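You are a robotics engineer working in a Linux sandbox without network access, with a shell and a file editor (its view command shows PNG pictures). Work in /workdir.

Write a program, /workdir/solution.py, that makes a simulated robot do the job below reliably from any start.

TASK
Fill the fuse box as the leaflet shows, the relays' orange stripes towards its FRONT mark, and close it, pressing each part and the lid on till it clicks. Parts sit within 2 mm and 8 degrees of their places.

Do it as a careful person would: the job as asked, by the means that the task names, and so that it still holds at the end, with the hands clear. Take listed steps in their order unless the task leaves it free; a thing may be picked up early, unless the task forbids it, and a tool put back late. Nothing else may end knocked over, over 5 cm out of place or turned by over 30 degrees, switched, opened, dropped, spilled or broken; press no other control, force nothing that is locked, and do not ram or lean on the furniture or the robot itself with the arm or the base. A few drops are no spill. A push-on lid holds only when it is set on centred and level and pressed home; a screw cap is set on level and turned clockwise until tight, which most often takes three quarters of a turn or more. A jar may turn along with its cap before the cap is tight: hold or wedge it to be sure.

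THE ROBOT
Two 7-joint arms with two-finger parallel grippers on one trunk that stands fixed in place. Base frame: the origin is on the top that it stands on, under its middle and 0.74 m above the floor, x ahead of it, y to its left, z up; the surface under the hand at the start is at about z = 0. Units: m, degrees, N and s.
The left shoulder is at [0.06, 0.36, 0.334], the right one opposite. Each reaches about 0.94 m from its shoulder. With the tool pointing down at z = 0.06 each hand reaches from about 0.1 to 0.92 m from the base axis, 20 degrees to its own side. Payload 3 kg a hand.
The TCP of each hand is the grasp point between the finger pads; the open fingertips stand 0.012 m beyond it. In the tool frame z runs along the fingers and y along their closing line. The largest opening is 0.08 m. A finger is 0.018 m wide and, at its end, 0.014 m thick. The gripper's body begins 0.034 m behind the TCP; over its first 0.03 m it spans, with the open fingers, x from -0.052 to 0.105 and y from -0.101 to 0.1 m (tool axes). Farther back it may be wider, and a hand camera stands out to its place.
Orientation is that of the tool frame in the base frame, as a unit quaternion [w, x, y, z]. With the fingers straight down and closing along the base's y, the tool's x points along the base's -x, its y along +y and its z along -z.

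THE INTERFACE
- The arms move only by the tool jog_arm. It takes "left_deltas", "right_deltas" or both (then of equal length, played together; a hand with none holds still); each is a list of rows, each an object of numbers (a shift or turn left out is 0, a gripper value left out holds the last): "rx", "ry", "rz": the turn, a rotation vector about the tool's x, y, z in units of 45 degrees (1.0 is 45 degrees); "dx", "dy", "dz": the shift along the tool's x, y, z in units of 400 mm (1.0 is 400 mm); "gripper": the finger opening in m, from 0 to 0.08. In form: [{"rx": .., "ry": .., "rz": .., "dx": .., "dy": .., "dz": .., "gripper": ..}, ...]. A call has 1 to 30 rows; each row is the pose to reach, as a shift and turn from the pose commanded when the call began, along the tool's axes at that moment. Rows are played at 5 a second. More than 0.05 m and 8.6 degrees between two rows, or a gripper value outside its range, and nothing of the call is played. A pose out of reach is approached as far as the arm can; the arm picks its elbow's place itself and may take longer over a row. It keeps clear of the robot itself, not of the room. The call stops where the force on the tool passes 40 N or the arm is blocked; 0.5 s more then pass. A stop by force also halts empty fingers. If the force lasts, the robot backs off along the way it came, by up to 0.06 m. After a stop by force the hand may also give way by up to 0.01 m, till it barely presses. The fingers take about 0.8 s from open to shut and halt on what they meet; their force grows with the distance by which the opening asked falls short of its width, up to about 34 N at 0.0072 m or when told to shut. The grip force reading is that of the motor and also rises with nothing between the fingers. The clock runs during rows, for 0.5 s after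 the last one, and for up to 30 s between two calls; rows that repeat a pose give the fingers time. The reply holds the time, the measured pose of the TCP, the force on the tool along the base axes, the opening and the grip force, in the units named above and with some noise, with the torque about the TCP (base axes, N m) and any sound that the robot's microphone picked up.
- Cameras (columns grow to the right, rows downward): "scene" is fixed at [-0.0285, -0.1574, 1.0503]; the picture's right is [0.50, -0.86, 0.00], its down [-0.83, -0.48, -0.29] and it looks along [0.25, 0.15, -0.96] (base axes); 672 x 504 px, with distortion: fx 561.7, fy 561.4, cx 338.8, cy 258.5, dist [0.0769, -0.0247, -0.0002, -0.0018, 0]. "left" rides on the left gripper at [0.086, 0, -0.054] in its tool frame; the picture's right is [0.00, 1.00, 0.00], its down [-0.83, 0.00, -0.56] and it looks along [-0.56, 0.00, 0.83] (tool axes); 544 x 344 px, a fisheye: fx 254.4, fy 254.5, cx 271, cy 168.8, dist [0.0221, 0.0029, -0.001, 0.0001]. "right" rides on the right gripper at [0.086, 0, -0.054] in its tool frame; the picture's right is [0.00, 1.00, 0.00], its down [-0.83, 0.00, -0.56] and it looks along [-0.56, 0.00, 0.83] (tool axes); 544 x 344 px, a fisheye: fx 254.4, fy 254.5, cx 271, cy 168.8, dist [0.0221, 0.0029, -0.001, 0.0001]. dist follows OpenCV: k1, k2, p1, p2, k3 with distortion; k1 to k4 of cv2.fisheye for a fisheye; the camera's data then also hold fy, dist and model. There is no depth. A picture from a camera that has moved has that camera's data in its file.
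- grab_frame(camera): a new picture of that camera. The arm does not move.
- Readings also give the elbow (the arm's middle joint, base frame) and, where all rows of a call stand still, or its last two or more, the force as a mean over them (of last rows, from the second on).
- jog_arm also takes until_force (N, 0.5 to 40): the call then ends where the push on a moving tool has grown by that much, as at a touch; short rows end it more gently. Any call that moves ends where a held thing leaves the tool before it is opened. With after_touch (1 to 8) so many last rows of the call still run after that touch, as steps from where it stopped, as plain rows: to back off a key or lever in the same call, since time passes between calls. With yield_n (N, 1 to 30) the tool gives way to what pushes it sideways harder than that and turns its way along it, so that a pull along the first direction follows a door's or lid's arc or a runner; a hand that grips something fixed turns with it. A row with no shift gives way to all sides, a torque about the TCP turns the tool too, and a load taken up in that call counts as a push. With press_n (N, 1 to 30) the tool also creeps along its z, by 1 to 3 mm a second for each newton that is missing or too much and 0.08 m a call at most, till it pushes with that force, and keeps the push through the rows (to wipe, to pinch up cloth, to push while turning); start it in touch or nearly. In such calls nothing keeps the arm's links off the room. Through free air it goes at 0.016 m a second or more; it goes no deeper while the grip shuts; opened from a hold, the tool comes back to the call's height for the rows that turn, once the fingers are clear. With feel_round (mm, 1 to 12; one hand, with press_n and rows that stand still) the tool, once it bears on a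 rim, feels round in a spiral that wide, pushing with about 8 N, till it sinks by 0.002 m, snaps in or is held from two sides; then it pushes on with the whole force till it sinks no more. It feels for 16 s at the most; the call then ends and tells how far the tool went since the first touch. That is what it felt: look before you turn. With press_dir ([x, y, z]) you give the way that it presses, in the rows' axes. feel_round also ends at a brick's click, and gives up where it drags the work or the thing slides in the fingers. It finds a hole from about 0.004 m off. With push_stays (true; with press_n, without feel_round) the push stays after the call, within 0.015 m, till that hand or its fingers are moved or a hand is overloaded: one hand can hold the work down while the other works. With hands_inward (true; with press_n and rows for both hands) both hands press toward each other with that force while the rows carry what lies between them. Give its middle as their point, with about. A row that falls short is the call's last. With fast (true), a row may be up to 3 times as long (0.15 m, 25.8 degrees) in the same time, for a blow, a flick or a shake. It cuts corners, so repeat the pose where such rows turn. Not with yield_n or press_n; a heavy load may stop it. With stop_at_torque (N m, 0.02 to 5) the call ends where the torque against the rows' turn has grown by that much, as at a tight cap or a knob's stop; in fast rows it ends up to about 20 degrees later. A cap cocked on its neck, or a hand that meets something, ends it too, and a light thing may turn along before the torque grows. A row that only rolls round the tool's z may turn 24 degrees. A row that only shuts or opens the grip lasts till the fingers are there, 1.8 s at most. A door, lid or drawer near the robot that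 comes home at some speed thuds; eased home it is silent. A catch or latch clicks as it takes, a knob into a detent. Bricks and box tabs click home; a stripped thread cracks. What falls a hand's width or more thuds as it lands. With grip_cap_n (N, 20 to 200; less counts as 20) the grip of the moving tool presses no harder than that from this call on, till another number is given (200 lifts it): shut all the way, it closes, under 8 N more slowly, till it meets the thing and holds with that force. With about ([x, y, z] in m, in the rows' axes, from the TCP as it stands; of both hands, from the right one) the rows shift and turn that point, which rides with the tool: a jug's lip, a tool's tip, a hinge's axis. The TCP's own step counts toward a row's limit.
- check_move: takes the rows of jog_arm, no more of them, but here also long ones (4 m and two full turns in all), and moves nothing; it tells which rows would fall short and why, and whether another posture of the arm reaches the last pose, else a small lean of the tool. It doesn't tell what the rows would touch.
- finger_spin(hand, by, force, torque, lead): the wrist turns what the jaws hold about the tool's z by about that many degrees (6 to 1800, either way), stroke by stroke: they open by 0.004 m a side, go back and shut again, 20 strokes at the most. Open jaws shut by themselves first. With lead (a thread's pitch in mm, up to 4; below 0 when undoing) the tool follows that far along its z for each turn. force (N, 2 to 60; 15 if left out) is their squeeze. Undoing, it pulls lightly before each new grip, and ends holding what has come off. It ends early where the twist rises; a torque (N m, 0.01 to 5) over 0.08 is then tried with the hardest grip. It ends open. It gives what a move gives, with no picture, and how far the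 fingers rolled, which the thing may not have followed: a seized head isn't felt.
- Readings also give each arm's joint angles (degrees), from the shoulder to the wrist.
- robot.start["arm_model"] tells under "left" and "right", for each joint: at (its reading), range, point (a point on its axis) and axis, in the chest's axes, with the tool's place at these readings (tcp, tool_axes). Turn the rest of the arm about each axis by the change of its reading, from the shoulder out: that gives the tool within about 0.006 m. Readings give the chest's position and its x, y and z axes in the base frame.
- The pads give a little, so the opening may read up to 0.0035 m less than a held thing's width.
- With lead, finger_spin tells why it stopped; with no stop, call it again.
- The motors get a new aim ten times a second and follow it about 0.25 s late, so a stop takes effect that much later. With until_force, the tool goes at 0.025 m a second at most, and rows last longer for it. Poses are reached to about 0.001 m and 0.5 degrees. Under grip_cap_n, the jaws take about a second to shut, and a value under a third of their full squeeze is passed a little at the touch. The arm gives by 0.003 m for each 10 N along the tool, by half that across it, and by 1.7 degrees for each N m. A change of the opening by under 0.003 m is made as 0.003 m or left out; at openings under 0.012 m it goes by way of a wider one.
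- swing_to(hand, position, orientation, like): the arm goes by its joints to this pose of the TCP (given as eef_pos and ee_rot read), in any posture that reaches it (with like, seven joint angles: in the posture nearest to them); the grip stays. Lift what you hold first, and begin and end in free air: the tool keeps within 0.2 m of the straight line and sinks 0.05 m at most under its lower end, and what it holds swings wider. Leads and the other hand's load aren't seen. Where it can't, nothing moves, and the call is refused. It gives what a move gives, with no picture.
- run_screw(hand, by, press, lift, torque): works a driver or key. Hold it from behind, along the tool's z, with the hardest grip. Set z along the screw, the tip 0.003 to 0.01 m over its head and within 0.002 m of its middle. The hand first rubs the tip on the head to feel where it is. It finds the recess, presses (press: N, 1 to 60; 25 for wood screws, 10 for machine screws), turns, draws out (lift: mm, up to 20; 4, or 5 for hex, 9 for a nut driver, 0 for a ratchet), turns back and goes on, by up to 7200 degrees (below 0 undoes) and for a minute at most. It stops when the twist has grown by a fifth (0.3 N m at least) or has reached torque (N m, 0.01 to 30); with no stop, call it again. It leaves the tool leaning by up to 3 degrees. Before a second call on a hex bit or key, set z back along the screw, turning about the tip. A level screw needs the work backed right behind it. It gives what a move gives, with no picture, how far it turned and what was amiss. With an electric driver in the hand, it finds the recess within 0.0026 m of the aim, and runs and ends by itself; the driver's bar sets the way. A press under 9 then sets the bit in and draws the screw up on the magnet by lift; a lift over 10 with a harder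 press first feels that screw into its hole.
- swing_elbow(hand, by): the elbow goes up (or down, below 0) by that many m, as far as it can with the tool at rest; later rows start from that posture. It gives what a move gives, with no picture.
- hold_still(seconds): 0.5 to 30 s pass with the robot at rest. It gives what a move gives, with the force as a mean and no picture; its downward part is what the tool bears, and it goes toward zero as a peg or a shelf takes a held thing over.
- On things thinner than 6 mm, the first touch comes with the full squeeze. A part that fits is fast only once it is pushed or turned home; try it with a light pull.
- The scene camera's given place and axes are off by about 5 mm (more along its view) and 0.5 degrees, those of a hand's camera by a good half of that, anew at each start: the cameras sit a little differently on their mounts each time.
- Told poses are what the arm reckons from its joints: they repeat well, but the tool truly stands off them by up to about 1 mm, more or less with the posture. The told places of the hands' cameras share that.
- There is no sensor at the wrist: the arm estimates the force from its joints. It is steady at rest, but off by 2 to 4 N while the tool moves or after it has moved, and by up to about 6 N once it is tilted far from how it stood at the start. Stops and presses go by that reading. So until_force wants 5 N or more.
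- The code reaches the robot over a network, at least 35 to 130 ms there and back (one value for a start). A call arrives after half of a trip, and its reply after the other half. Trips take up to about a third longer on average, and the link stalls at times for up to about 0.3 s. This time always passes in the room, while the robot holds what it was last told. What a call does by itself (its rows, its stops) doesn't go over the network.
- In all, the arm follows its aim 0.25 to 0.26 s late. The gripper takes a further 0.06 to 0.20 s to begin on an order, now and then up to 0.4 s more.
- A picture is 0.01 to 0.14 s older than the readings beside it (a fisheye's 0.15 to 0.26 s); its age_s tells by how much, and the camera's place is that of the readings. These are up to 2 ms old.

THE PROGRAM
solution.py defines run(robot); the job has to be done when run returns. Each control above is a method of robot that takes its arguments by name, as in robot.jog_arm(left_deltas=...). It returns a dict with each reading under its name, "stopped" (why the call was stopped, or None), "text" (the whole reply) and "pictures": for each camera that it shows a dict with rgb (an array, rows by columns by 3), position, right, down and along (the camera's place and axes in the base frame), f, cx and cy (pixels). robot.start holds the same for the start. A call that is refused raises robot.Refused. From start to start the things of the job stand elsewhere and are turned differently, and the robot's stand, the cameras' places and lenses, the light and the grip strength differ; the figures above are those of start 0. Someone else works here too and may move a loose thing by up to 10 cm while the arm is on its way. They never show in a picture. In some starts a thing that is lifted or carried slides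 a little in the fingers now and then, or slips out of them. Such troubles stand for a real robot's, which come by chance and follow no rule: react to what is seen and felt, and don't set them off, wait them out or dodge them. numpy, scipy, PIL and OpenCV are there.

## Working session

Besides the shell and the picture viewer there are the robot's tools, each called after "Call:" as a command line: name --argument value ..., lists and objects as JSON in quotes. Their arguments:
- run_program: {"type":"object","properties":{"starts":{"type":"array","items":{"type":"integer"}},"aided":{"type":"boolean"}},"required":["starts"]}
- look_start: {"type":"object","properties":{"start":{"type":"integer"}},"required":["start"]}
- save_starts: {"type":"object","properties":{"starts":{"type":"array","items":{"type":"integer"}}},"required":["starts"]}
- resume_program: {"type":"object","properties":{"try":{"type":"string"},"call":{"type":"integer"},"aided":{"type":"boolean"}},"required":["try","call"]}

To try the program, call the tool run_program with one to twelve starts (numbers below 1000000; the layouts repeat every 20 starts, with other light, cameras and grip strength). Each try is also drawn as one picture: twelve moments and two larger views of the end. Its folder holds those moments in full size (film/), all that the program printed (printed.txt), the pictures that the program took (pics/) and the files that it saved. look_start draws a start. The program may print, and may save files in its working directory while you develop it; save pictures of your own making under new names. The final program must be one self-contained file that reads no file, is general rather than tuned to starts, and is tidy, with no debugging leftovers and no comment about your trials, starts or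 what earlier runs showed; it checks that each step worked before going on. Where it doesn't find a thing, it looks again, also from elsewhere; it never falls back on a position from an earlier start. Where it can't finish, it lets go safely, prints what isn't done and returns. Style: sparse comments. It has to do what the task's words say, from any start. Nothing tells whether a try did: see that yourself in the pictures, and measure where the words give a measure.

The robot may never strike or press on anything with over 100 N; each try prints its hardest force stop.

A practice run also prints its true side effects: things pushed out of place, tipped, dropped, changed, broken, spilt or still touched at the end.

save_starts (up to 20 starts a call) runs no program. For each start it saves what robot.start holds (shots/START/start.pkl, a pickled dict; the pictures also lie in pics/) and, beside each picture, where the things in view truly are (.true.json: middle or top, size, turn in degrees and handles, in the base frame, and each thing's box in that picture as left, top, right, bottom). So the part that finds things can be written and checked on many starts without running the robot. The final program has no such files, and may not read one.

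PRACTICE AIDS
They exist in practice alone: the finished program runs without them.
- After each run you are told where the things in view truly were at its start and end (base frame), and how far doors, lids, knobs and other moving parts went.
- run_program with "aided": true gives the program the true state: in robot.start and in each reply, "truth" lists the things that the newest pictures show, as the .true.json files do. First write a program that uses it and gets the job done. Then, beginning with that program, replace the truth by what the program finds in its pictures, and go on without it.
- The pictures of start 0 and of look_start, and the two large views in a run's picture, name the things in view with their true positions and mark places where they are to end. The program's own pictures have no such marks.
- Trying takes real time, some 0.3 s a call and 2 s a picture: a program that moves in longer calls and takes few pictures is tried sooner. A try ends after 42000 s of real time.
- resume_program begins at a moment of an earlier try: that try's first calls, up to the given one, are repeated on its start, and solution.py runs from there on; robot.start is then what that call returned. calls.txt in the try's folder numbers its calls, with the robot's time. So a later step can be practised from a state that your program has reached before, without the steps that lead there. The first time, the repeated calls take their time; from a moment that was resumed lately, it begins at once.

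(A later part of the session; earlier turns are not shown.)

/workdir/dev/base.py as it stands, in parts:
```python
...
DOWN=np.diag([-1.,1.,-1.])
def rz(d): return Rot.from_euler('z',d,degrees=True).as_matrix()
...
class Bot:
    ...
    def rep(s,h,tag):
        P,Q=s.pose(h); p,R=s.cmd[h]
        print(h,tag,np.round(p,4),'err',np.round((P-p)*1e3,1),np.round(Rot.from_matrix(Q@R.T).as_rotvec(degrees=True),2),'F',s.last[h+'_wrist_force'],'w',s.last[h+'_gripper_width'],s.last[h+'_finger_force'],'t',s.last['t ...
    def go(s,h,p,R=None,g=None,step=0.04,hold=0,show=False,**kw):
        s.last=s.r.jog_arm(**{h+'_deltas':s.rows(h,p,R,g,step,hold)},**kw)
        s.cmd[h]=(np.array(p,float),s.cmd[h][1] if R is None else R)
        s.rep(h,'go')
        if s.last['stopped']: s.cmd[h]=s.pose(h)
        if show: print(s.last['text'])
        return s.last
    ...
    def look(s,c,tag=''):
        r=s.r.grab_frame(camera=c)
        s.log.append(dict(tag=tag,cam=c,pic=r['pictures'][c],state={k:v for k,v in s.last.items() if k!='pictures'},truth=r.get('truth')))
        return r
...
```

Call:
run_program --starts '[0]' --aided true

```text
start 0: the program ran to its end; ended at 88 s after 68 calls; force stops 0; side effects: none; picture: runs/006_start0/film.png
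truly, at the start (base frame, m): black cube relay middle [0.297, 0.225, 0.031], turned -90.0 degrees; grey cube relay middle [0.367, 0.225, 0.031], turned -90.0 degrees; black cube relay middle [0.227, 0.225, 0.031], turned -90.0 degrees; blue micro relay middle [0.367, 0.158, 0.031], turned -90.0 degrees; white micro relay middle [0.227, 0.158, 0.031], turned -90.0 degrees; blue micro relay middle [0.297, 0.158, 0.031], turned -90.0 degrees; green cartridge fuse middle [0.414, -0.212, 0.018], turned -162.0 degrees; pink cartridge fuse middle [0.382, -0.17, 0.023], turned -90.0 degrees; yellow cartridge fuse middle [0.432, -0.238, 0.023], turned -90.0 degrees; blue cartridge fuse middle [0.382, -0.26, 0.023], turned -90.0 degrees; red cartridge fuse middle [0.396, -0.234, 0.018], turned -63.0 degrees; red blade fuse middle [0.302, -0.198, 0.023], turned -90.0 degrees; blue blade fuse middle [0.227, -0.234, 0.023], turned -90.0 degrees; orange blade fuse middle [0.302, -0.27, 0.023], turned -90.0 degrees; yellow blade fuse middle [0.227, -0.162, 0.023], turned -90.0 degrees; red blade fuse middle [0.227, -0.27, 0.023], turned -90.0 degrees
truly, at the end (base frame, m): black cube relay middle [0.297, 0.225, 0.031], turned -90.0 degrees; grey cube relay middle [0.367, 0.225, 0.031], turned -90.0 degrees; black cube relay middle [0.227, 0.225, 0.031], turned -90.0 degrees; blue micro relay middle [0.367, 0.158, 0.031], turned -90.0 degrees; white micro relay middle [0.227, 0.158, 0.031], turned -90.0 degrees; blue micro relay middle [0.297, 0.158, 0.031], turned -90.0 degrees; green cartridge fuse middle [0.414, -0.212, 0.018], turned -162.0 degrees; pink cartridge fuse middle [0.382, -0.17, 0.023], turned -90.0 degrees; yellow cartridge fuse middle [0.432, -0.238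, 0.023], turned -90.0 degrees; blue cartridge fuse middle [0.382, -0.26, 0.023], turned -90.0 degrees; red cartridge fuse middle [0.396, -0.234, 0.018], turned -63.0 degrees; red blade fuse middle [0.302, -0.198, 0.023], turned -90.0 degrees; blue blade fuse middle [0.227, -0.234, 0.023], turned -90.0 degrees; orange blade fuse middle [0.302, -0.27, 0.023], turned -90.0 degrees; yellow blade fuse middle [0.227, -0.162, 0.023], turned -90.0 degrees; red blade fuse middle [0.227, -0.27, 0.023], turned -90.0 degrees
8  0.4] [0.18 0.   0.  ] F [-1.4, -1.3, 2.0] w 0.08 0.1 t 47.4 None  J [128  33 -63 136  22  54  46]
right go [0.33 0.   0.22] err [0.1 0.  0.3] [0.14 0.06 0.21] F [-2.4, -0.8, 0.8] w 0.08 0.0 t 49.4 None  J [ 152    9 -103  137   24   58   32]
right go [ 0.33 -0.2   0.12] err [-0.1  0.   0.4] [0.14 0.06 0.21] F [-1.2, 0.1, 1.4] w 0.08 0.1 t 51.6 None  J [ 143   18 -109  161   36   45    1]
right go [ 0.42 -0.2   0.12] err [ 0.7 -0.2  0.2] [0.14 0.06 0.21] F [-1.1, 0.2, 1.0] w 0.08 0.1 t 53.6 None  J [ 134  -11 -114  148   -7   42   27]
right go [ 0.4  -0.2   0.07] err [-0.2  0.2  0.3] [0.24 0.08 0.16] F [-0.8, 0.6, -0.4] w 0.08 0.1 t 57.1 None  J [ 134  -21 -121  156  -53   22  -27]
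right go [ 0.3  -0.2   0.07] err [2.2 0.  0.3] [ 0.24 -0.08 -0.16] F [-1.4, -0.6, 1.0] w 0.08 0.0 t 59.4 None  J [120  -3 -95 173 -27   7 -38]
right go [ 0.4  -0.05  0.12] err [ 3.1  0.2 -0.3] [ 0.    0.16 -0.16] F [-1.7, -0.4, -1.0] w 0.08 0.1 t 61.5 None  J [ 152  -24 -114  142  -41   34  -19]
right go [ 0.45 -0.35  0.3 ] err [ -9.   68.9 -41.3] [ 0.23 -0.35 20.39] F [-1.4, -1.3, 1.0] w 0.08 0.1 t 64.3 stopped in row 11 (right hand): the arm was blocked; the commanded pose is now the measured one  J [ 66 -37 -55 152 -35  57  18]
left go [0.33 0.19 0.12] err [ 1.  -0.8 -0.2] [-0.14 -0.18 -0.21] F [-0.5, -0.9, 0.2] w 0.08 0.1 t 66.7 None  J [ 24  -6   6 162  13  38  18]
left go [0.42 0.19 0.12] err [ 0.5 -0.8 -0.3] [-0.14 -0.18 -0.21] F [-0.8, 0.5, 1.6] w 0.08 0.1 t 69.1 None  J [ 21   5   3 147   8  42  16]
left go [0.33 0.19 0.09] err [ 0.1 -0.2 -0.1] [-0.24 -0.24  0.08] F [0.8, -1.0, 1.6] w 0.08 0.0 t 72.6 None  J [ 25  -3   7 170   2  12 -59]
left go [0.42 0.05 0.12] err [ 0.3 -0.7 -0.1] [-0.24 -0.24  0.08] F [-0.6, 0.0, 0.8] w 0.08 0.2 t 74.6 None  J [ 29  10  11 142  -4  27 -46]
left go [0.28 0.   0.13] err [ 0.3  0.1 -0.3] [-0.16 -0.16  0.16] F [0.0, -0.3, 0.7] w 0.08 0.0 t 76.5 None  J [ 39   2  20 153  -2  25 -30]
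left go [0.28 0.   0.13] err [ 0.1 -0.  -0.4] [-0.13 -0.32 -0.03] F [0.1, 0.2, 0.2] w 0.08 0.1 t 78.8 None  J [ 40   2  18 153  -2  25  15]
left go [0.28 0.   0.13] err [ 0.5 -0.3 -0.7] [-0.23  0.11  0.11] F [-1.7, -1.4, 1.7] w 0.08 0.1 t 81.1 None  J [ 41   2  18 152  -1  25  59]
left go [0.28 0.   0.13] err [-0.3 -0.4 -0.2] [ 0.09 -0.21  0.03] F [0.5, 0.0, 0.3] w 0.08 0.0 t 83.3 None  J [ 42   2  16 152  -2  26 105]
left go [0.28 0.   0.13] err [ 0.  -0.9 -0.4] [-0.   -0.16 -0.16] F [-0.1, -0.2, 1.9] w 0.08 0.1 t 88.3 None  J [149  36 -83 148  57  43 109]
```

```bash
cd /workdir; cut -c1-250 runs/006_start0/printed.txt | head -26
```

```text
left go [0.4  0.35 0.33] err [ 0.7 -0.7 -0.4] [ 0.   -0.11  0.  ] F [-0.9, -1.6, 1.4] w 0.08 0.0 t 2.7 None  J [  9 -38  -7 154  -5  64   6]
left still [0.4  0.35 0.33] err [ 0.7 -0.7 -0.2] [ 0.   -0.11  0.  ] F [-1.0, -1.6, 1.3] w 0.08 0.0 t 3.8 None  J [  9 -38  -7 154  -5  64   6]
left still [0.4  0.35 0.33] err [ 0.7 -0.7 -0.3] [ 0.   -0.11  0.  ] F [-1.0, -1.6, 1.3] w 0.08 0.2 t 4.9 None  J [  9 -38  -7 154  -5  64   6]
right go [ 0.36 -0.1   0.25] err [ 0.1  0.  -0.5] [-0.11  0.    0.  ] F [-1.5, 0.2, 0.1] w 0.08 0.0 t 7.6 None  J [ 15 -22  26 152  13  48  31]
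right still [ 0.36 -0.1   0.25] err [ 0.4 -0.2 -0.3] [0.   0.   0.11] F [-1.5, 0.2, 0.1] w 0.08 0.1 t 8.7 None  J [ 15 -22  26 152  13  48  31]
right still [ 0.36 -0.1   0.25] err [ 0.4 -0.2 -0.3] [0.   0.   0.11] F [-1.5, 0.2, 0.1] w 0.08 0.0 t 9.8 None  J [ 15 -22  26 152  13  48  31]
right go [0.28 0.   0.13] err [-0.4 -0.1  0.5] [0.   0.   0.11] F [-0.1, -0.6, -0.1] w 0.08 0.0 t 11.8 None  J [ 17   2  41 152  -4  26  61]
right go [0.28 0.   0.13] err [0.6 0.4 0. ] [-0.04  0.11  0.03] F [-1.7, -1.0, 0.5] w 0.08 0.1 t 14.1 None  J [ 15   3  43 152  -4  26  16]
right go [0.28 0.   0.13] err [ 0.  -0.  -0.4] [-0.08  0.24 -0.16] F [-0.7, -1.3, 0.6] w 0.08 0.1 t 16.3 None  J [ 13   3  44 152  -4  26 -28]
right go [0.28 0.   0.13] err [0.  0.2 0.1] [-0.21  0.09  0.08] F [-1.2, -2.3, 0.6] w 0.08 0.1 t 18.6 None  J [ 11   3  47 152  -5  26 -73]
right go [0.28 0.   0.13] err [ 0.3 -0.4  0.1] [ 0.    0.   -0.23] F [-1.3, -0.3, 0.7] w 0.08 0.1 t 23.1 None  J [ 19   2  39 152  -4  26  61]
right go [0.28 0.   0.13] err [ 0.5 -0.3  0.1] [-0.04 -0.11  0.08] F [-2.0, -1.7, 0.8] w 0.08 0.0 t 25.4 None  J [ 22   2  36 152  -4  26 106]
right go [0.28 0.   0.13] err [-0.1  0.5  0. ] [ 0.16  0.   -0.16] F [-0.2, 0.2, 0.1] w 0.08 0.0 t 30.5 None  J [146  26 -81 149  46  36 116]
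right still [0.28 0.   0.13] err [-0.1  0.4  0. ] [ 0.16  0.   -0.  ] F [-0.3, 0.2, 0.0] w 0.08 0.0 t 31.7 None  J [146  26 -81 149  46  36 116]
right go [ 0.26  -0.06   0.085] err [ 0.2 -0.2  0.7] [-0.11 -0.04  0.02] F [0.3, -1.5, 1.2] w 0.08 0.0 t 35.1 None  J [109  15 -56 149  45  49  14]
right go [ 0.32  -0.06   0.085] err [ 0.1 -0.1  0.1] [-0.11 -0.18  0.02] F [-1.8, -0.3, 0.7] w 0.08 0.0 t 36.5 None  J [101  23 -55 141  46  56   8]
right go [0.26  0.    0.085] err [0.1 0.2 0. ] [-0.14 -0.18 -0.09] F [-1.9, -1.6, -0.2] w 0.08 0.0 t 38.2 None  J [108  22 -51 140  49  53  17]
right go [0.32  0.    0.085] err [-0.1 -0.2  0. ] [-0.11 -0.04  0.02] F [-0.7, 0.4, 0.0] w 0.08 0.1 t 39.7 None  J [100  28 -51 133  49  59  12]
right go [0.26  0.06  0.085] err [-0.2  0.4 -0.3] [ 0.11 -0.04 -0.02] F [-1.9, -1.5, 0.6] w 0.08 0.1 t 41.4 None  J [106  28 -47 131  52  57  20]
right go [0.32  0.06  0.085] err [ 0.1 -0.2  0.2] [ 0.11 -0.04 -0.02] F [-1.4, 0.4, 1.6] w 0.08 0.1 t 42.9 None  J [ 99  34 -47 124  51  63  17]
right go [0.28 0.   0.1 ] err [ 0.2 -0.4  0.2] [0.18 0.11 0.02] F [-1.7, -0.1, -1.8] w 0.08 0.0 t 45.0 None  J [107  11 -42 151 100  17 -29]
right go [0.28 0.   0.1 ] err [ 0.5 -0.8  0.4] [0.18 0.   0.  ] F [-1.4, -1.3, 2.0] w 0.08 0.1 t 47.4 None  J [128  33 -63 136  22  54  46]
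right go [0.33 0.   0.22] err [0.1 0.  0.3] [0.14 0.06 0.21] F [-2.4, -0.8, 0.8] w 0.08 0.0 t 49.4 None  J [ 152    9 -103  137   24   58   32]
right go [ 0.33 -0.2   0.12] err [-0.1  0.   0.4] [0.14 0.06 0.21] F [-1.2, 0.1, 1.4] w 0.08 0.1 t 51.6 None  J [ 143   18 -109  161   36   45    1]
right go [ 0.42 -0.2   0.12] err [ 0.7 -0.2  0.2] [0.14 0.06 0.21] F [-1.1, 0.2, 1.0] w 0.08 0.1 t 53.6 None  J [ 134  -11 -114  148   -7   42   27]
right go [ 0.4  -0.2   0.07] err [-0.2  0.2  0.3] [0.24 0.08 0.16] F [-0.8, 0.6, -0.4] w 0.08 0.1 t 57.1 None  J [ 134  -21 -121  156  -53   22  -27]
```

View /workdir/runs/006_start0/film.png

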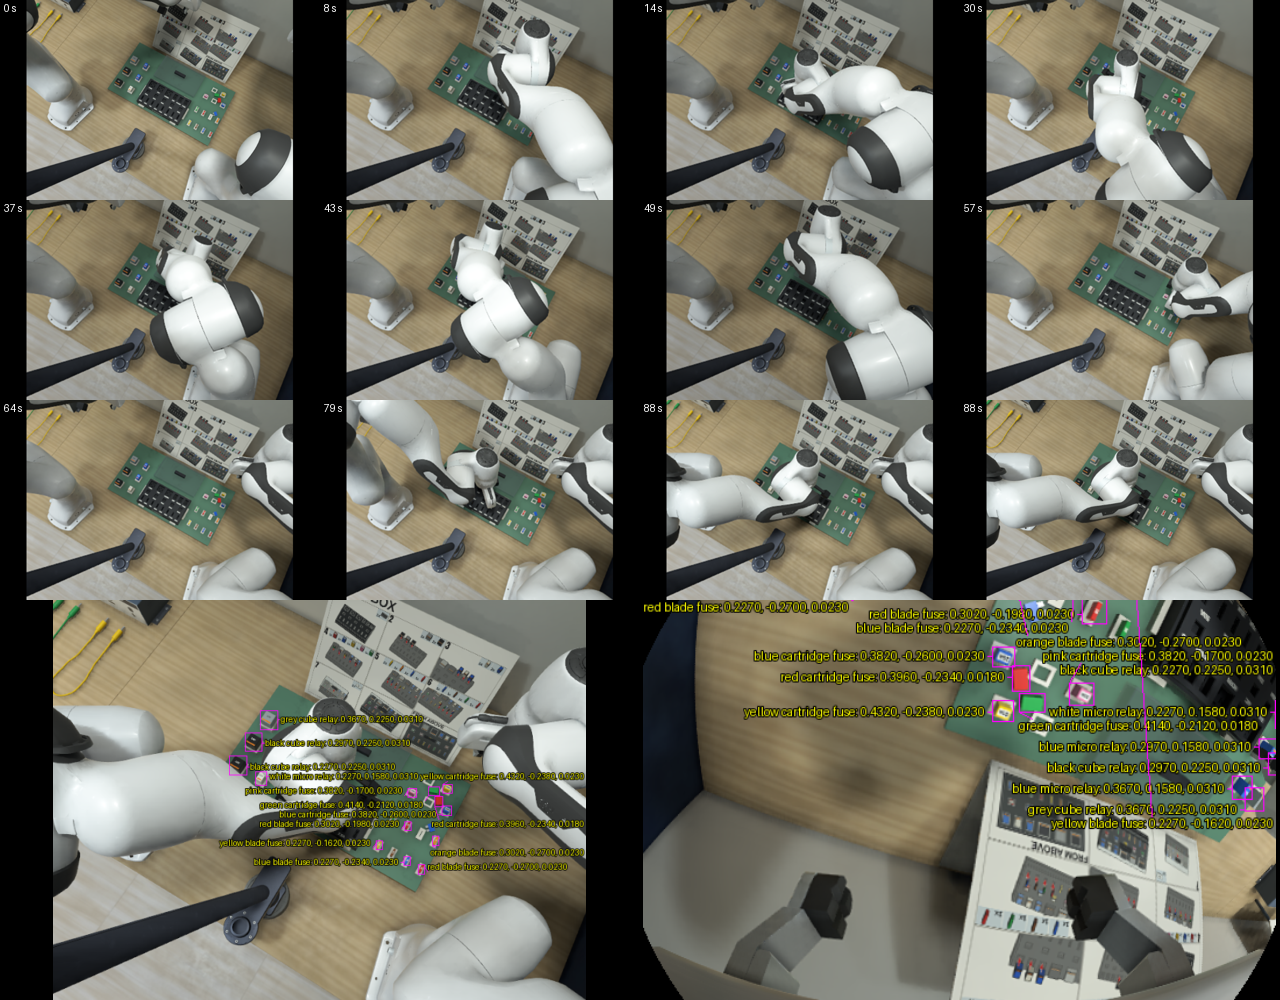

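```bash
cd /workdir; cat > dev/vis.py <<'E'
import numpy as np, cv2, pickle
from scipy.spatial.transform import Rotation as Rot
from scipy.optimize import least_squares
def qm(q): return Rot.from_quat([q[1],q[2],q[3],q[0]]).as_matrix()
class Cam:
    def __init__(s,pic,corr=None):
        s.rgb=pic['rgb']; s.p=np.array(pic['position'],float)
        R=np.array([pic['right'],pic['down'],pic['along']],float).T
        u,_,vt=np.linalg.svd(R); s.R=u@vt
        s.f=np.array([pic['f'],pic['fy']]); s.c=np.array([pic['cx'],pic['cy']]); s.k=np.array(pic['dist']); s.fish=pic['model']=='fisheye'
        if corr is not None:
            s.p=s.p+s.R@corr[:3]; s.R=s.R@Rot.from_rotvec(corr[3:]).as_matrix()
    def proj(s,P):
        q=(np.asarray(P)-s.p)@s.R
        r=np.hypot(q[...,0],q[...,1])+1e-12
        t=np.arctan2(r,q[...,2]); t2=t*t; k=s.k
        td=t*(1+t2*(k[0]+t2*(k[1]+t2*(k[2]+t2*k[3]))))
        return q[...,:2]*(td/r)[...,None]*s.f+s.c
    def ray(s,uv):
        m=(np.asarray(uv,float)-s.c)/s.f; td=np.hypot(m[...,0],m[...,1])+1e-12; t=td.copy(); k=s.k
        for _ in range(6):
            t2=t*t; t=td/(1+t2*(k[0]+t2*(k[1]+t2*(k[2]+t2*k[3]))))
        d=np.concatenate([m*(np.sin(t)/td)[...,None],np.cos(t)[...,None]],-1)
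        return d@s.R.T
    def hit(s,uv,z):
        d=s.ray(uv); return s.p+d*((z-s.p[2])/d[...,2])[...,None]
    def plan(s,x0,x1,y0,y1,z,res):
        X,Y=np.meshgrid(np.arange(x1,x0,-res),np.arange(y1,y0,-res),indexing='ij')
        uv=s.proj(np.stack([X,Y,X*0+z],-1)).astype(np.float32)
        return cv2.remap(s.rgb,uv[...,0],uv[...,1],cv2.INTER_CUBIC)
def save(im,n='/workdir/v.png'): cv2.imwrite(n,im[...,::-1] if im.ndim==3 else im)
E
cat > t.py <<'E'
import sys; sys.path.insert(0,'dev')
from vis import *
L=pickle.load(open('runs/006_start0/log.pkl','rb'))
print([(i,l['tag'],l['cam']) for i,l in enumerate(L)])
# told camera in tool
for h in ('left','right'):
    A=[];B=[]
    for l in L:
        if l['cam']!=h: continue
        c=Cam(l['pic']); R=qm(l['state'][h+'_ee_rot']); p=np.array(l['state'][h+'_eef_pos'])
        A.append(R.T@(c.p-p)); B.append(R.T@c.R)
    print(h,np.mean(A,0),np.std(A,0)); print(np.mean(B,0),np.std(B,0).max())
ims=[Cam(L[i]['pic']).plan(0.19,0.35,-0.125,0.125,0.042,0.0003) for i in (0,2,9,10)]
save(np.vstack([np.hstack(ims[:2]),np.hstack(ims[2:])]))
E
python3 t.py
```

```text
[(0, 'box', 'right'), (1, 'box', 'right'), (2, 'box', 'right'), (3, 'box', 'right'), (4, 'box', 'right'), (5, 'box', 'right'), (6, 'box', 'right'), (7, 'box', 'right'), (8, 'box', 'right'), (9, 'box', 'right'), (10, 'box', 'right'), (11, 'box', 'right'), (12, 'box', 'right'), (13, 'box', 'right'), (14, 'box', 'right'), (15, 'box', 'right'), (16, 'fuses', 'right'), (17, 'fuses', 'right'), (18, 'fuses', 'right'), (19, 'fuses', 'right'), (20, 'lid', 'right'), (21, 'relays', 'left'), (22, 'relays', 'left'), (23, 'relays', 'left'), (24, 'lid', 'left'), (25, 'box', 'left'), (26, 'box', 'left'), (27, 'box', 'left'), (28, 'box', 'left'), (29, 'box', 'left')]
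left [ 8.60788002e-02 -7.47179141e-05 -5.46850120e-02] [0.00032918 0.00019269 0.0001188 ]
[[-1.17531397e-03 -8.26688312e-01 -5.62657168e-01]
 [ 9.99998395e-01 -7.83113644e-04 -9.38588958e-04]
 [ 3.34802474e-04 -5.62658188e-01  8.26688255e-01]] 0.001160158779318443
right [ 8.72882228e-02 -1.31426383e-05 -5.44830400e-02] [0.00070021 0.00084604 0.00036989]
[[-1.14176662e-03 -8.26657844e-01 -5.62701095e-01]
 [ 9.99998082e-01 -5.23451509e-04 -1.26093036e-03]
 [ 7.47338155e-04 -5.62701961e-01  8.26658065e-01]] 0.0011566974910999508
```

View /workdir/v.png

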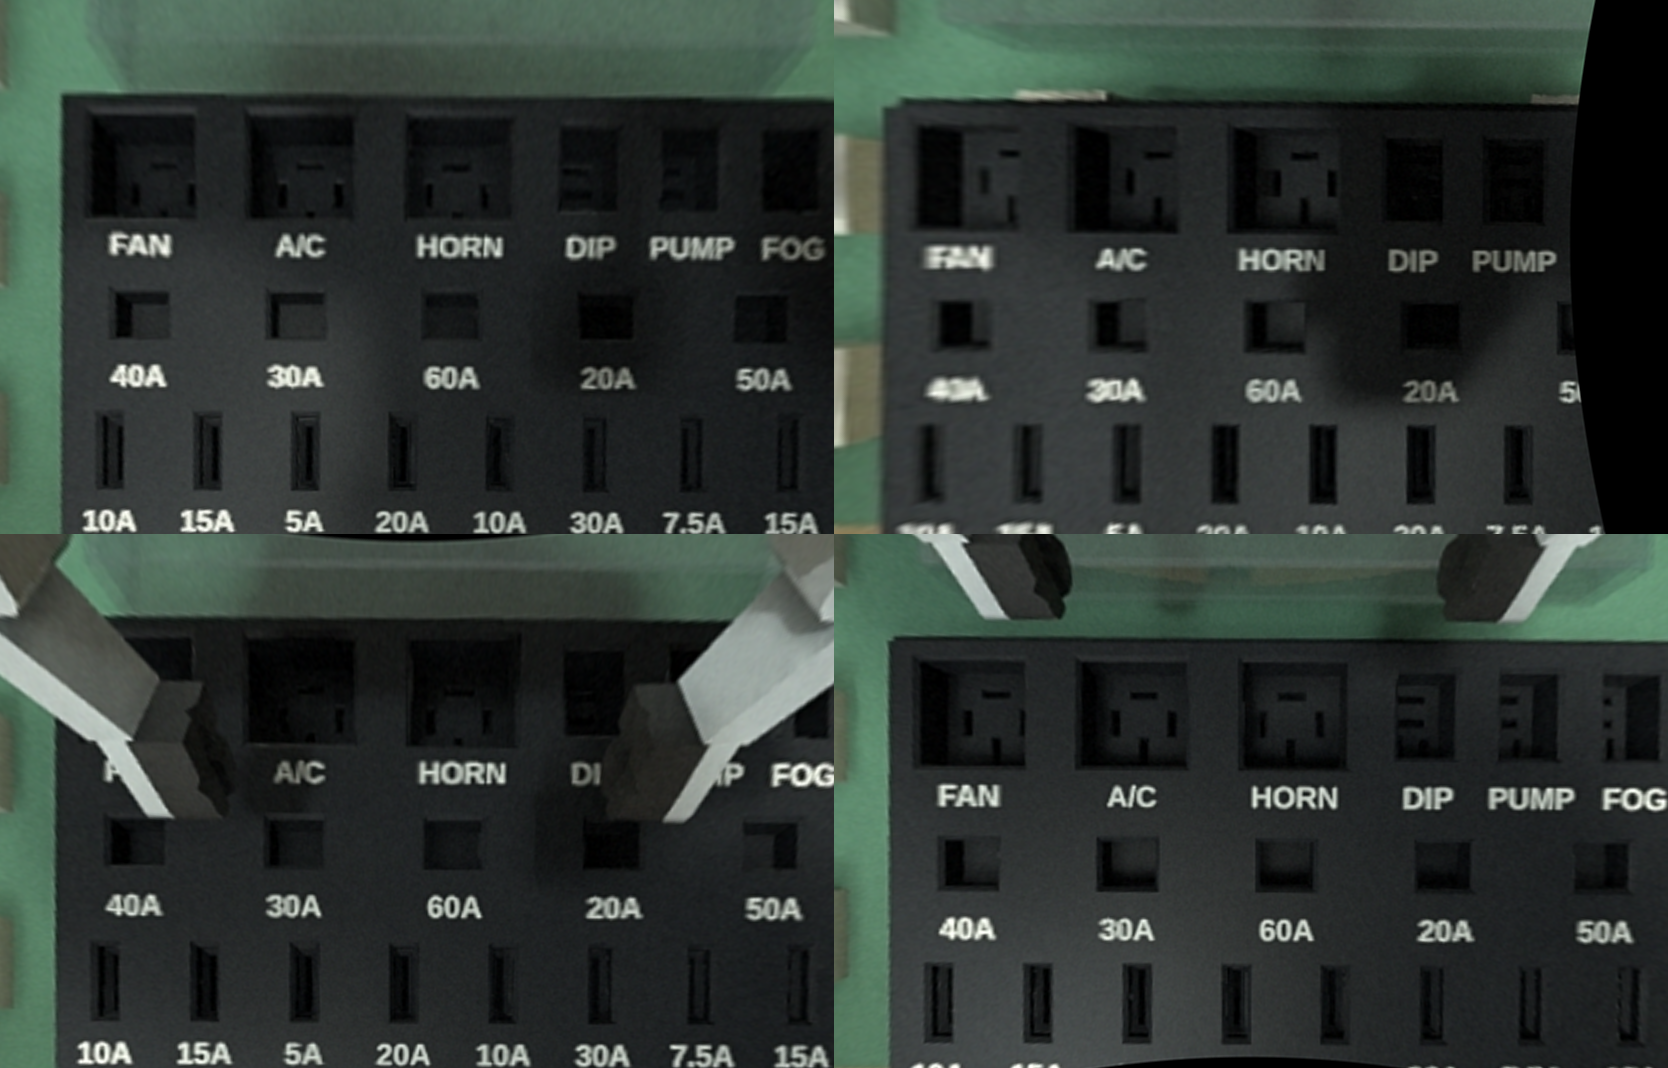

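```bash
cd /workdir; cat > t.py <<'E'
import sys; sys.path.insert(0,'dev')
from vis import *
np.set_printoptions(precision=2,suppress=True,linewidth=200)
L=pickle.load(open('runs/006_start0/log.pkl','rb'))
R0=np.array([[0,-.82667,-.56268],[1,0,0],[0,-.56268,.82667]])
for i,l in enumerate(L):
    h=l['cam']
    c=Cam(l['pic']); R=qm(l['state'][h+'_ee_rot']); p=np.array(l['state'][h+'_eef_pos'])
    print(i,h,1e3*(R.T@(c.p-p)), 1e3*(c.p-p-R@[.086,0,-.0546]), Rot.from_matrix(R.T@c.R@R0.T).as_rotvec(degrees=True), np.array(l['state'][h+'_joint angles']).round(), l['pic']['age_s'])
E
python3 t.py
```

```text
0 right [ 87.8   -0.32 -54.7 ] [-1.8  -0.33  0.1 ] [ 0.06 -0.02  0.1 ] [ 17.   2.  41. 152.  -4.  26.  61.] 0.213
1 right [ 87.64   0.65 -54.64] [-1.62 -0.7   0.04] [ 0.03 -0.02  0.03] [ 15.   3.  43. 152.  -4.  26.  16.] 0.195
2 right [ 86.68   1.39 -54.87] [-1.39 -0.68  0.28] [0.15 0.07 0.02] [ 13.   3.  44. 152.  -4.  26. -28.] 0.201
3 right [ 85.57   1.24 -54.77] [-1.18 -0.57  0.17] [-0.    0.08  0.02] [ 11.   3.  47. 152.  -5.  26. -73.] 0.184
4 right [ 87.5   -0.35 -54.7 ] [-1.5  -0.34  0.1 ] [ 0.01 -0.07  0.03] [ 19.   2.  39. 152.  -4.  26.  61.] 0.202
5 right [ 87.16  -1.11 -54.66] [-1.61  0.03  0.06] [ 0.04 -0.06  0.01] [ 22.   2.  36. 152.  -4.  26. 106.] 0.191
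6 right [ 85.75  -1.34 -54.46] [-1.34 -0.24 -0.14] [-0.06 -0.12 -0.03] [146.  26. -81. 149.  46.  36. 116.] 0.197
7 right [ 87.66  -0.24 -53.73] [-1.87 -0.24 -0.09] [ 0.02 -0.13  0.14] [109.  15. -56. 149.  45.  49.  14.] 0.195
8 right [ 87.88  -0.54 -54.22] [-1.87 -0.54  0.44] [0.02 0.   0.18] [101.  23. -55. 141.  46.  56.   8.] 0.21
9 right [ 87.57  -0.39 -54.03] [-1.67 -0.39  0.14] [0.03 0.02 0.06] [108.  22. -51. 140.  49.  53.  17.] 0.192
10 right [ 88.1   -0.44 -53.74] [-2.27 -0.44  0.11] [ 0.03 -0.13  0.17] [100.  28. -51. 133.  49.  59.  12.] 0.197
11 right [ 87.6   -0.66 -54.09] [-1.67 -0.66  0.21] [0.04 0.01 0.09] [106.  28. -47. 131.  52.  57.  20.] 0.198
12 right [ 87.83  -0.36 -54.09] [-1.87 -0.36  0.31] [0.03 0.   0.08] [ 99.  34. -47. 124.  51.  63.  17.] 0.213
13 right [ 87.61  -0.02 -54.85] [-1.61 -0.13  0.22] [ 0.05 -0.07  0.04] [107.  11. -42. 151. 100.  17. -29.] 0.196
14 right [ 87.8   -0.53 -54.74] [-1.8  -0.42  0.34] [0.14 0.03 0.03] [128.  33. -63. 136.  22.  54.  46.] 0.188
15 right [ 87.58  -0.55 -54.52] [-1.54 -0.56  0.33] [0.01 0.06 0.12] [ 152.    9. -103.  137.   24.   58.   32.] 0.19
16 right [ 87.77  -0.45 -54.47] [-1.74 -0.46  0.33] [ 0.04 -0.    0.13] [ 143.   18. -109.  161.   36.   45.    1.] 0.206
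17 right [ 87.81  -0.35 -54.25] [-1.84 -0.36  0.13] [ 0.03 -0.    0.15] [ 134.  -11. -114.  148.   -7.   42.   27.] 0.188
18 right [ 86.57   1.22 -54.67] [-1.22 -0.57  0.07] [0.   0.08 0.09] [ 134.  -21. -121.  156.  -53.   22.  -27.] 0.206
19 right [ 86.37   1.28 -54.97] [-1.28 -0.37  0.37] [ 0.08  0.16 -0.04] [120.  -3. -95. 173. -27.   7. -38.] 0.208
20 right [ 86.8    1.61 -55.  ] [-1.61 -0.8   0.4 ] [ 0.13  0.08 -0.04] [ 152.  -24. -114.  142.  -41.   34.  -19.] 0.214
21 left [ 86.15  -0.14 -54.69] [-0.13 -0.14  0.12] [ 0.03 -0.08  0.1 ] [ 24.  -6.   6. 162.  13.  38.  18.] 0.211
22 left [ 86.15  -0.44 -54.68] [-0.13 -0.44  0.12] [ 0.03 -0.07  0.14] [ 21.   5.   3. 147.   8.  42.  16.] 0.21
23 left [ 85.57   0.25 -54.96] [ 0.25 -0.43  0.37] [-0.03  0.07  0.  ] [ 25.  -3.   7. 170.   2.  12. -59.] 0.204
24 left [ 85.77   0.05 -54.76] [ 0.05 -0.23  0.17] [-0.01  0.07 -0.01] [ 29.  10.  11. 142.  -4.  27. -46.] 0.199
25 left [ 85.85   0.1  -54.54] [ 0.1  -0.15 -0.06] [-0.08 -0.04  0.06] [ 39.   2.  20. 153.  -2.  25. -30.] 0.205
26 left [ 85.9   -0.13 -54.58] [-0.02 -0.17 -0.02] [-0.01 -0.02  0.01] [ 40.   2.  18. 153.  -2.  25.  15.] 0.211
27 left [ 86.21  -0.25 -54.63] [-0.21 -0.25  0.03] [ 0.04 -0.06  0.1 ] [ 41.   2.  18. 152.  -1.  25.  59.] 0.216
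28 left [ 86.42  -0.11 -54.72] [-0.22 -0.38  0.12] [0.07 0.09 0.09] [ 42.   2.  16. 152.  -2.  26. 105.] 0.199
29 left [ 86.7   0.  -54.6] [-0.  -0.7  0. ] [0.13 0.05 0.1 ] [149.  36. -83. 148.  57.  43. 109.] 0.194
```

```bash
cd /workdir; cat > dev/ba.py <<'E'
import sys; sys.path.insert(0,'/workdir/dev')
from vis import *
np.set_printoptions(precision=2,suppress=True,linewidth=200)
# px in first rectified picture
px=[(140,245),(300,246),(459,247),(591,248),(692,248),(793,248),(138,376),(295,377),(451,378),(608,379),(763,380),(110,521),(207,521),(304,522),(402,523),(499,523),(596,523),(693,524),(790,524)]
LAB=np.array([[0.35-v*0.0003,0.125-u*0.0003,0.042] for u,v in px])
HW=np.array([11,9.5,14.5,9,14,11,10,10,10,10,10,10,10,7.5,10,10,10,11,10])*1e-3
def measure(c,LAB,marg=0.0015,hh=0.0052):
    out=np.full((len(LAB),2),np.nan)
    g=c.rgb.astype(np.float32).mean(-1)
    for i,p in enumerate(LAB):
        res=0.0002; p=p.copy()
        for it in range(4):
            X,Y=np.meshgrid(np.arange(-hh-marg,hh+marg+1e-6,res),np.arange(-HW[i]-marg/2,HW[i]+marg/2+1e-6,res),indexing='ij')
            P=np.stack([X,Y,X*0],-1)+p
            uv=c.proj(P).astype(np.float32)
            if uv[...,0].min()<2 or uv[...,0].max()>541 or uv[...,1].min()<2 or uv[...,1].max()>341: break
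            a=cv2.remap(g,uv[...,0],uv[...,1],cv2.INTER_LINEAR)
            bg=np.percentile(a,35); hi=np.percentile(a,98)
            if hi<bg+40: break
            w=np.clip(a-bg-0.15*(hi-bg),0,None)
            cm=cv2.dilate(cv2.GaussianBlur(a,(0,0),1.5).max(0)[None],np.ones((1,25)))[0]
            w=w/np.maximum(cv2.GaussianBlur(cm[None],(0,0),8)[0]-bg,20)
            p=(P*w[...,None]).sum((0,1))/w.sum()
        else:
            border=np.concatenate([a[0],a[-1]])
            if np.percentile(border,95)<bg+0.35*(hi-bg): out[i]=c.proj(p)
    return out
def pnp(pic,LAB,uv,c0):
    ok=~np.isnan(uv[:,0])
    f=lambda x:np.r_[(Cam(pic,x).proj(LAB[ok])-uv[ok]).ravel(),x[:3]/0.02,x[3:]/0.05]
    r=least_squares(f,c0,loss='soft_l1',f_scale=0.3,x_scale=0.001)
    return r.x,np.median(np.abs(r.fun[:-6]))
if __name__=='__main__':
    L=[l for l in pickle.load(open('runs/006_start0/log.pkl','rb')) if l['tag']=='box']
    corr={h:np.zeros(6) for h in('left','right')}
    pv=[np.zeros(6) for l in L]
    for rnd in range(4):
        UV=[measure(Cam(l['pic'],c),LAB,0.003 if rnd==0 else 0.001) for l,c in zip(L,pv)]
        print([int((~np.isnan(u[:,0])).sum()) for u in UV])
        def f(x):
            lab=np.c_[x[:38].reshape(19,2),np.full(19,x[38])]
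            r=[]
            for k,(l,u) in enumerate(zip(L,UV)):
                ok=~np.isnan(u[:,0]); d=x[51+6*k:57+6*k]
                c=Cam(l['pic'],(x[39:45] if l['cam']=='left' else x[45:51])+d)
                r+=[(c.proj(lab[ok])-u[ok]).ravel()/0.2,d[:3]/0.0004,d[3:]/0.001]
            return np.concatenate(r)
        x0=np.r_[LAB[:,:2].ravel(),LAB[0,2],corr['left'],corr['right'],np.zeros(6*len(L))]
        r=least_squares(f,x0,loss='cauchy',f_scale=2,x_scale=0.001,max_nfev=15); x=r.x
        LAB=np.c_[x[:38].reshape(19,2),np.full(19,x[38])]; corr={'left':x[39:45],'right':x[45:51]}
        pv=[corr[l['cam']]+x[51+6*k:57+6*k] for k,l in enumerate(L)]
        print(rnd,np.median(np.abs(r.fun))*0.2,x[38],corr['left']*1e3,corr['right']*1e3)
    print(LAB*1e3)
    for k,(l,u) in enumerate(zip(L,UV)):
        c=Cam(l['pic'],pv[k]); d=x[51+6*k:57+6*k]
        print(k,l['cam'],c.R@d[:3]*1e3,c.R@d[3:]*1e3,np.nanmedian(np.abs(c.proj(LAB)-u)))
    pickle.dump((LAB,corr,pv),open('dev/ba.pkl','wb'))
E
time python3 dev/ba.py
```

```text
[19, 12, 10, 13, 15, 12, 14, 11, 12, 13, 11, 14, 12, 13, 14, 11, 10, 11, 14, 14, 9]
0 0.153187034697122 0.04783262609896986 [ 0.41 -1.87  0.91 -0.06  0.4  -0.39] [-0.47  1.41 -0.53  2.   -0.6  -0.03]
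[19, 15, 9, 11, 19, 16, 12, 18, 11, 17, 11, 18, 12, 16, 16, 16, 12, 16, 19, 15, 9]
1 0.11440493667918616 0.04924822325716942 [ 0.39 -1.85  1.55 -0.14  0.42 -0.7 ] [-0.43  1.39 -0.46  3.16 -0.73 -0.2 ]
[19, 15, 9, 11, 19, 16, 12, 18, 11, 17, 11, 18, 12, 16, 17, 15, 12, 16, 19, 15, 9]
2 0.09960684978184986 0.05001934192888383 [ 0.48 -1.59  2.22 -0.18  0.46 -0.94] [-0.47  1.68  0.03  4.01 -0.79 -0.38]
[19, 15, 9, 11, 19, 16, 12, 18, 11, 17, 11, 18, 12, 16, 17, 15, 12, 16, 19, 15, 9]
3 0.08683564787416315 0.05048641127772671 [ 0.1  -1.38  2.88 -0.24  0.43 -1.17] [-0.47  1.99  0.57  4.91 -0.85 -0.56]
[[ 273.54   77.6    50.49]
 [ 273.13   32.5    50.49]
 [ 273.05  -13.     50.49]
 [ 272.97  -49.61   50.49]
 [ 272.87  -78.78   50.49]
 [ 272.59 -107.57   50.49]
 [ 236.34   78.32   50.49]
 [ 236.11   34.04   50.49]
 [ 235.86  -10.12   50.49]
 [ 235.58  -54.86   50.49]
 [ 235.42  -99.13   50.49]
 [ 195.17   86.7    50.49]
 [ 195.06   58.96   50.49]
 [ 195.     31.56   50.49]
 [ 194.82    3.65   50.49]
 [ 194.6   -24.37   50.49]
 [ 194.56  -51.7    50.49]
 [ 194.54  -80.21   50.49]
 [ 194.2  -107.45   50.49]]
0 right [ 0.17 -0.16  0.54] [-0.04 -0.02 -0.14] 0.06028991441101539
1 right [-0.01 -0.49  0.54] [-0.15 -0.02 -0.08] 0.10364579112643924
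2 right [-0.15 -0.47 -0.15] [-0.09  0.02  0.17] 0.13221588234030435
3 right [ 0.47 -0.99  0.51] [-0.06 -0.03  0.13] 0.13722644890374625
4 right [-0.07 -0.25  0.57] [ 0.01  0.03 -0.55] 0.0754597003069648
5 right [ 0.51 -0.34  0.41] [ 0.04 -0.05  0.23] 0.07015102942870044
6 right [0.58 0.08 0.25] [ 0.1  -0.1   0.04] 0.13712993346574365
7 right [-1.58 -1.41 -0.72] [-0.18  0.29 -0.01] 0.09941439406060226
8 right [ 0.52 -1.92 -0.5 ] [-0.31 -0.09 -0.02] 0.05063625202747346
9 right [-1.14  0.23 -0.67] [ 0.17  0.24 -0.01] 0.08513224049120538
10 right [ 1.01 -0.18 -0.61] [-0.01 -0.14 -0.07] 0.0559448509489755
11 right [-0.64  1.94 -0.63] [0.41 0.17 0.23] 0.06826513958904457
12 right [ 1.04  1.34 -0.44] [ 0.3  -0.12  0.08] 0.12774888527464157
13 right [ 0.13  0.28 -0.11] [-0.09 -0.06  0.15] 0.0820649237751283
14 right [ 0.28 -0.76 -0.44] [-0.24  0.15 -0.31] 0.13042559664816622
15 right [ 0.58 -0.16  1.58] [-0.1  -0.12  0.04] 0.27176079700362266
16 left [-3.18 -0.2   0.02] [-0.01  0.44 -0.27] 0.9791338792307585
17 left [-0.84 -0.16 -0.15] [0.05 0.19 0.09] 0.08502715531831484
18 left [-0.56  0.62 -0.27] [0.07 0.04 0.25] 0.0658753818020017
19 left [-0.87  1.12 -0.19] [ 0.15  0.07 -0.05] 0.08764466253430214
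20 left [-1.23  1.21  0.35] [0.2  0.17 0.17] 0.07056972619483304
real	0m11.690s
user	0m16.157s
sys	0m0.072s
```

```bash
cd /workdir; python3 - <<'E'
s=open('dev/ba.py').read()
s=s.replace("r=least_squares(f,x0,loss='cauchy',f_scale=2,x_scale=0.001,max_nfev=15); x=r.x","""r=least_squares(f,x0,x_scale=0.001,max_nfev=30); x=r.x""")
s=s.replace("""        print([int(""","""        for k,l in enumerate(L):
            if rnd:
                e=np.linalg.norm(Cam(l['pic'],pv[k]).proj(LAB)-UV[k],axis=1); UV[k][e>(1.5 if rnd<3 else 0.5)]=np.nan
        print([int(""")
s=s.replace("range(4):\n        UV","range(6):\n        UV")
s=s.replace("    corr={h:np.zeros(6) for h in('left','right')}\n    pv=[np.zeros(6) for l in L]","    LAB,corr,pv=pickle.load(open('dev/ba.pkl','rb'))")
s=s.replace("0.003 if rnd==0 else 0.001","0.001")
open('dev/ba.py','w').write(s)
E
time python3 dev/ba.py
```

```text
[19, 15, 9, 11, 19, 16, 12, 18, 11, 17, 11, 18, 12, 15, 17, 15, 12, 16, 19, 15, 9]
0 0.0960619470961073 0.05128520861102765 [-0.01 -0.8   6.74  0.16  3.31 -6.75] [-0.67  2.94  3.9   7.13  1.34 -6.16]
[19, 15, 8, 11, 19, 16, 12, 16, 11, 16, 11, 18, 11, 15, 16, 15, 12, 16, 19, 15, 9]
1 0.07336963267410113 0.0514547086072385 [ 0.01 -0.75  6.66 -0.16  3.06 -7.08] [-0.67  3.24  3.86  8.62  1.28 -6.51]
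[19, 15, 8, 11, 19, 16, 12, 16, 11, 16, 11, 18, 11, 15, 16, 15, 12, 16, 19, 15, 9]
2 0.07304835251559894 0.051454415616222354 [ 0.02 -0.75  6.66 -0.16  3.05 -7.08] [-0.67  3.25  3.86  8.64  1.28 -6.5 ]
[19, 14, 6, 10, 19, 15, 10, 16, 11, 15, 11, 18, 11, 13, 15, 15, 12, 14, 19, 15, 9]
3 0.0659211889354907 0.05146941668041036 [ 0.05 -0.8   6.68 -0.51  2.79 -6.88] [-0.67  3.24  3.87  8.68  1.22 -6.19]
[19, 14, 6, 10, 19, 15, 10, 16, 11, 15, 11, 18, 11, 13, 14, 15, 12, 14, 19, 15, 9]
4 0.06591355766806117 0.05142990701704074 [ 0.07 -0.82  6.71 -0.5   2.66 -6.7 ] [-0.67  3.22  3.91  8.66  1.21 -5.96]
[19, 14, 6, 10, 19, 15, 10, 16, 11, 15, 11, 18, 11, 13, 14, 15, 12, 14, 19, 15, 9]
5 0.0657521290373495 0.051429838309119735 [ 0.07 -0.82  6.71 -0.5   2.66 -6.7 ] [-0.67  3.22  3.91  8.66  1.2  -5.95]
[[ 273.5    75.5    51.43]
 [ 273.35   31.67   51.43]
 [ 273.53  -12.5    51.43]
 [ 273.65  -48.11   51.43]
 [ 273.7   -76.46   51.43]
 [ 273.58 -104.4    51.43]
 [ 237.37   76.01   51.43]
 [ 237.38   32.98   51.43]
 [ 237.39   -9.94   51.43]
 [ 237.36  -53.44   51.43]
 [ 237.44  -96.45   51.43]
 [ 197.3    83.97   51.43]
 [ 197.38   57.     51.43]
 [ 197.44   30.35   51.43]
 [ 197.42    3.22   51.43]
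 [ 197.35  -24.02   51.43]
 [ 197.47  -50.63   51.43]
 [ 197.61  -78.36   51.43]
 [ 197.43 -104.91   51.43]]
0 right [ 0.37 -0.09 -0.12] [ 0.23 -0.41 -0.37] 0.04561463346465189
1 right [ 0.17 -0.36  0.19] [-0.73 -0.46 -0.59] 0.11246504853865247
2 right [ 0.23 -0.59 -0.02] [-0.22 -0.16  0.46] 0.0722960970499571
3 right [ 0.75 -0.73  0.09] [ 0.6  -0.43  1.12] 0.09721138599930157
4 right [ 0.13 -0.13 -0.09] [ 0.14 -0.27 -1.25] 0.05199995713245187
5 right [ 0.61 -0.24 -0.06] [ 0.79 -0.29  0.98] 0.06601848690792167
6 right [0.76 0.26 0.09] [ 0.62 -0.37  0.08] 0.06250976347034509
7 right [-0.12  0.09 -0.02] [-0.18  0.54  0.32] 0.05220994186542782
8 right [ 0.17 -0.06 -0.04] [-0.   -0.03 -0.34] 0.04491209300331889
9 right [-0.07  0.01  0.11] [ 0.05  0.31 -0.05] 0.08629824363646321
10 right [ 0.31  0.01 -0.01] [-0.39 -0.27 -0.31] 0.04311182783504819
11 right [0.07 0.02 0.25] [0.4  0.18 0.44] 0.058751901421331354
12 right [ 0.12 -0.21  0.17] [-0.06  0.03 -0.2 ] 0.05581282924838149
13 right [0.08 0.08 0.01] [ 0.29 -0.3  -0.86] 0.05877220999069266
14 right [ 0.47 -0.48 -0.4 ] [-0.23 -0.41  0.77] 0.10117832429411067
15 right [ 0.1   0.13 -0.13] [ 0.23 -0.   -0.17] 0.04732246914953464
16 left [-1.41  0.07 -0.06] [ 0.13  1.11 -0.23] 0.09113069846907251
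17 left [-0.9  -0.09 -0.06] [0.47 0.93 0.22] 0.07265738070962868
18 left [-0.54  0.42 -0.11] [0.62 0.32 0.19] 0.07255792948092221
19 left [-0.63  0.81 -0.11] [ 0.78  0.05 -0.74] 0.0821880869281344
20 left [-0.67  1.07  0.33] [0.93 0.23 0.55] 0.049536014801688566
real	0m10.829s
user	0m13.158s
sys	0m0.060s
```

```bash
cd /workdir; cat > dev/kin.py <<'E'
def rodrigues(axis, angle):
    x, y, z = axis
    K = np.array([[0, -z, y], [z, 0, -x], [-y, x, 0]])
    return np.eye(3) + np.sin(angle) * K + (1 - np.cos(angle)) * K @ K

class Kin:
    def __init__(s, start, h):
        m = start['arm_model'][h]
        C = np.array(start['chest axes']).T; o = np.array(start['chest position'])
        s.q0 = np.radians(m['at']); s.lim = np.radians(m['range'])
        s.pts = np.array(m['point']) @ C.T + o
        s.ax = np.array(m['axis']) @ C.T; s.ax /= np.linalg.norm(s.ax, axis=1)[:, None]
        s.p0 = np.array(start[h + '_eef_pos']); s.R0 = qm(start[h + '_ee_rot'])
    def fk(s, q):
        R = np.eye(3); t = np.zeros(3); P = []; A = []
        for p, a, d in zip(s.pts, s.ax, q - s.q0):
            P.append(R @ p + t); A.append(R @ a)
            Q = rodrigues(a, d); t = t + R @ (p - Q @ p); R = R @ Q
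        return R @ s.p0 + t, R @ s.R0, np.array(P), np.array(A)
    def ik(s, p, R, q, pref=None, it=60):
        q = np.array(q, float)
        for i in range(it):
            x, Q, P, A = s.fk(q)
            e = np.r_[p - x, 0.3 * Rot.from_matrix(R @ Q.T).as_rotvec()]
            J = np.r_[np.cross(A, x - P).T, 0.3 * A.T]
            Ji = J.T @ np.linalg.inv(J @ J.T + 1e-4 * np.eye(6))
            dq = Ji @ e
            if i < it - 10:
                mid = s.lim.mean(1); half = (s.lim[:, 1] - s.lim[:, 0]) / 2
                u = (q - mid) / half
                g = -0.5 * u ** 9
                if pref is not None: g = g + 0.15 * (pref - q) * np.array([.2, 0, 1, 0, .3, 0, 0])
                dq += g - Ji @ (J @ g)
            q = np.clip(q + dq * min(1, 0.4 / (np.abs(dq).max() + 1e-9)), s.lim[:, 0] + 0.01, s.lim[:, 1] - 0.01)
        return q, np.linalg.norm(e)
E
cat dev/base.py dev/kin.py > solution.py; cat >> solution.py <<'E'
def mq(R):
    q=Rot.from_matrix(R).as_quat(); return [float(q[3]),float(q[0]),float(q[1]),float(q[2])]
def frame(z,x):
    z=np.array(z,float); z/=np.linalg.norm(z); x=np.array(x,float); x-=z*(x@z); x/=np.linalg.norm(x)
    return np.c_[x,np.cross(z,x),z]
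def run(robot):
    b=Bot(robot); K={h:Kin(robot.start,h) for h in('left','right')}
    home=np.radians([20,-10,0,135,0,55,0])
    def swing(h,p,R):
        best=None
        for j7 in (-150,-60,30,100):
            q0=home.copy(); q0[6]=np.radians(j7)
            q,e=K[h].ik(np.array(p),R,q0,home)
            if best is None or e<best[1]-1e-4: best=q,e
        print('ik',np.degrees(best[0]).round(),best[1])
        try:
            b.last=robot.swing_to(hand=h,position=[float(v) for v in p],orientation=mq(R),like=[float(v) for v in np.degrees(best[0])])
            b.cmd[h]=(np.array(p,float),R); b.rep(h,'swing')
        except robot.Refused as e: print('REFUSED',e)
    def chk(h,p,R):
        rows=b.rows(h,p,R,step=0.05)[:30]
        r=robot.check_move(**{h+'_deltas':rows}); print('CHECK',h,p,{k:v for k,v in r.items() if k not in('truth','pictures')})
    chk('right',[0.177,-0.37,0.04],DOWN)
    chk('right',[0.227,-0.27,0.04],DOWN)
    chk('right',[0.23,-0.418,0.013],DOWN)
    b.go('right',[0.5,-0.42,0.35],DOWN)
    b.go('left',[0.35,0.1,0.3],DOWN)
    chk('left',[0.177,-0.3,0.04],DOWN)
    chk('left',[0.177,-0.37,0.04],rz(-90)@DOWN)
    chk('left',[0.177,-0.37,0.04],rz(-180)@DOWN)
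    b.go('left',[0.4,0.25,0.35],DOWN)
    c=np.array([0.40,0.0,0.30])
    s=np.sqrt(.5)
    RA=frame([0,s,-s],[0,-s,-s]); RB=frame([0,-s,-s],[0,s,-s])
    swing('right',c,RA); print(b.last['text'])
    b.go('right',c,RA,g=0.02,hold=2)
    swing('left',c-0.12*RB[:,2],RB)
    b.look('left'); b.look('right'); b.look('scene')
    for d in (0.06,0.03,0.015): chk('left',c-d*RB[:,2],RB)
    b.go('left',c-0.06*RB[:,2],RB,g=0.03,hold=2); b.look('left'); b.look('right')
    b.go('left',c-0.035*RB[:,2],RB,g=0.03,step=0.01,hold=2,until_force=8); b.look('left'); b.look('right'); b.look('scene')
    b.go('left',c-0.023*RB[:,2],RB,g=0.03,step=0.01,hold=2,until_force=8); b.look('left'); b.look('right')
    b.go('left',c-0.1*RB[:,2],RB)
    RB2=RB@rz(90)
    chk('left',c-0.1*RB[:,2],RB2); chk('left',c-0.1*RB[:,2],RB@rz(-90))
    b.go('left',c-0.1*RB[:,2],RB2,hold=2); b.look('left'); b.look('right')
    for d in (0.06,0.03,0.015): chk('left',c-d*RB[:,2],RB2)
    b.go('left',c-0.04*RB[:,2],RB2,step=0.01,hold=2,until_force=8); b.look('left'); b.look('right'); b.look('scene')
    b.save()
E
```

```text
(no output)
```

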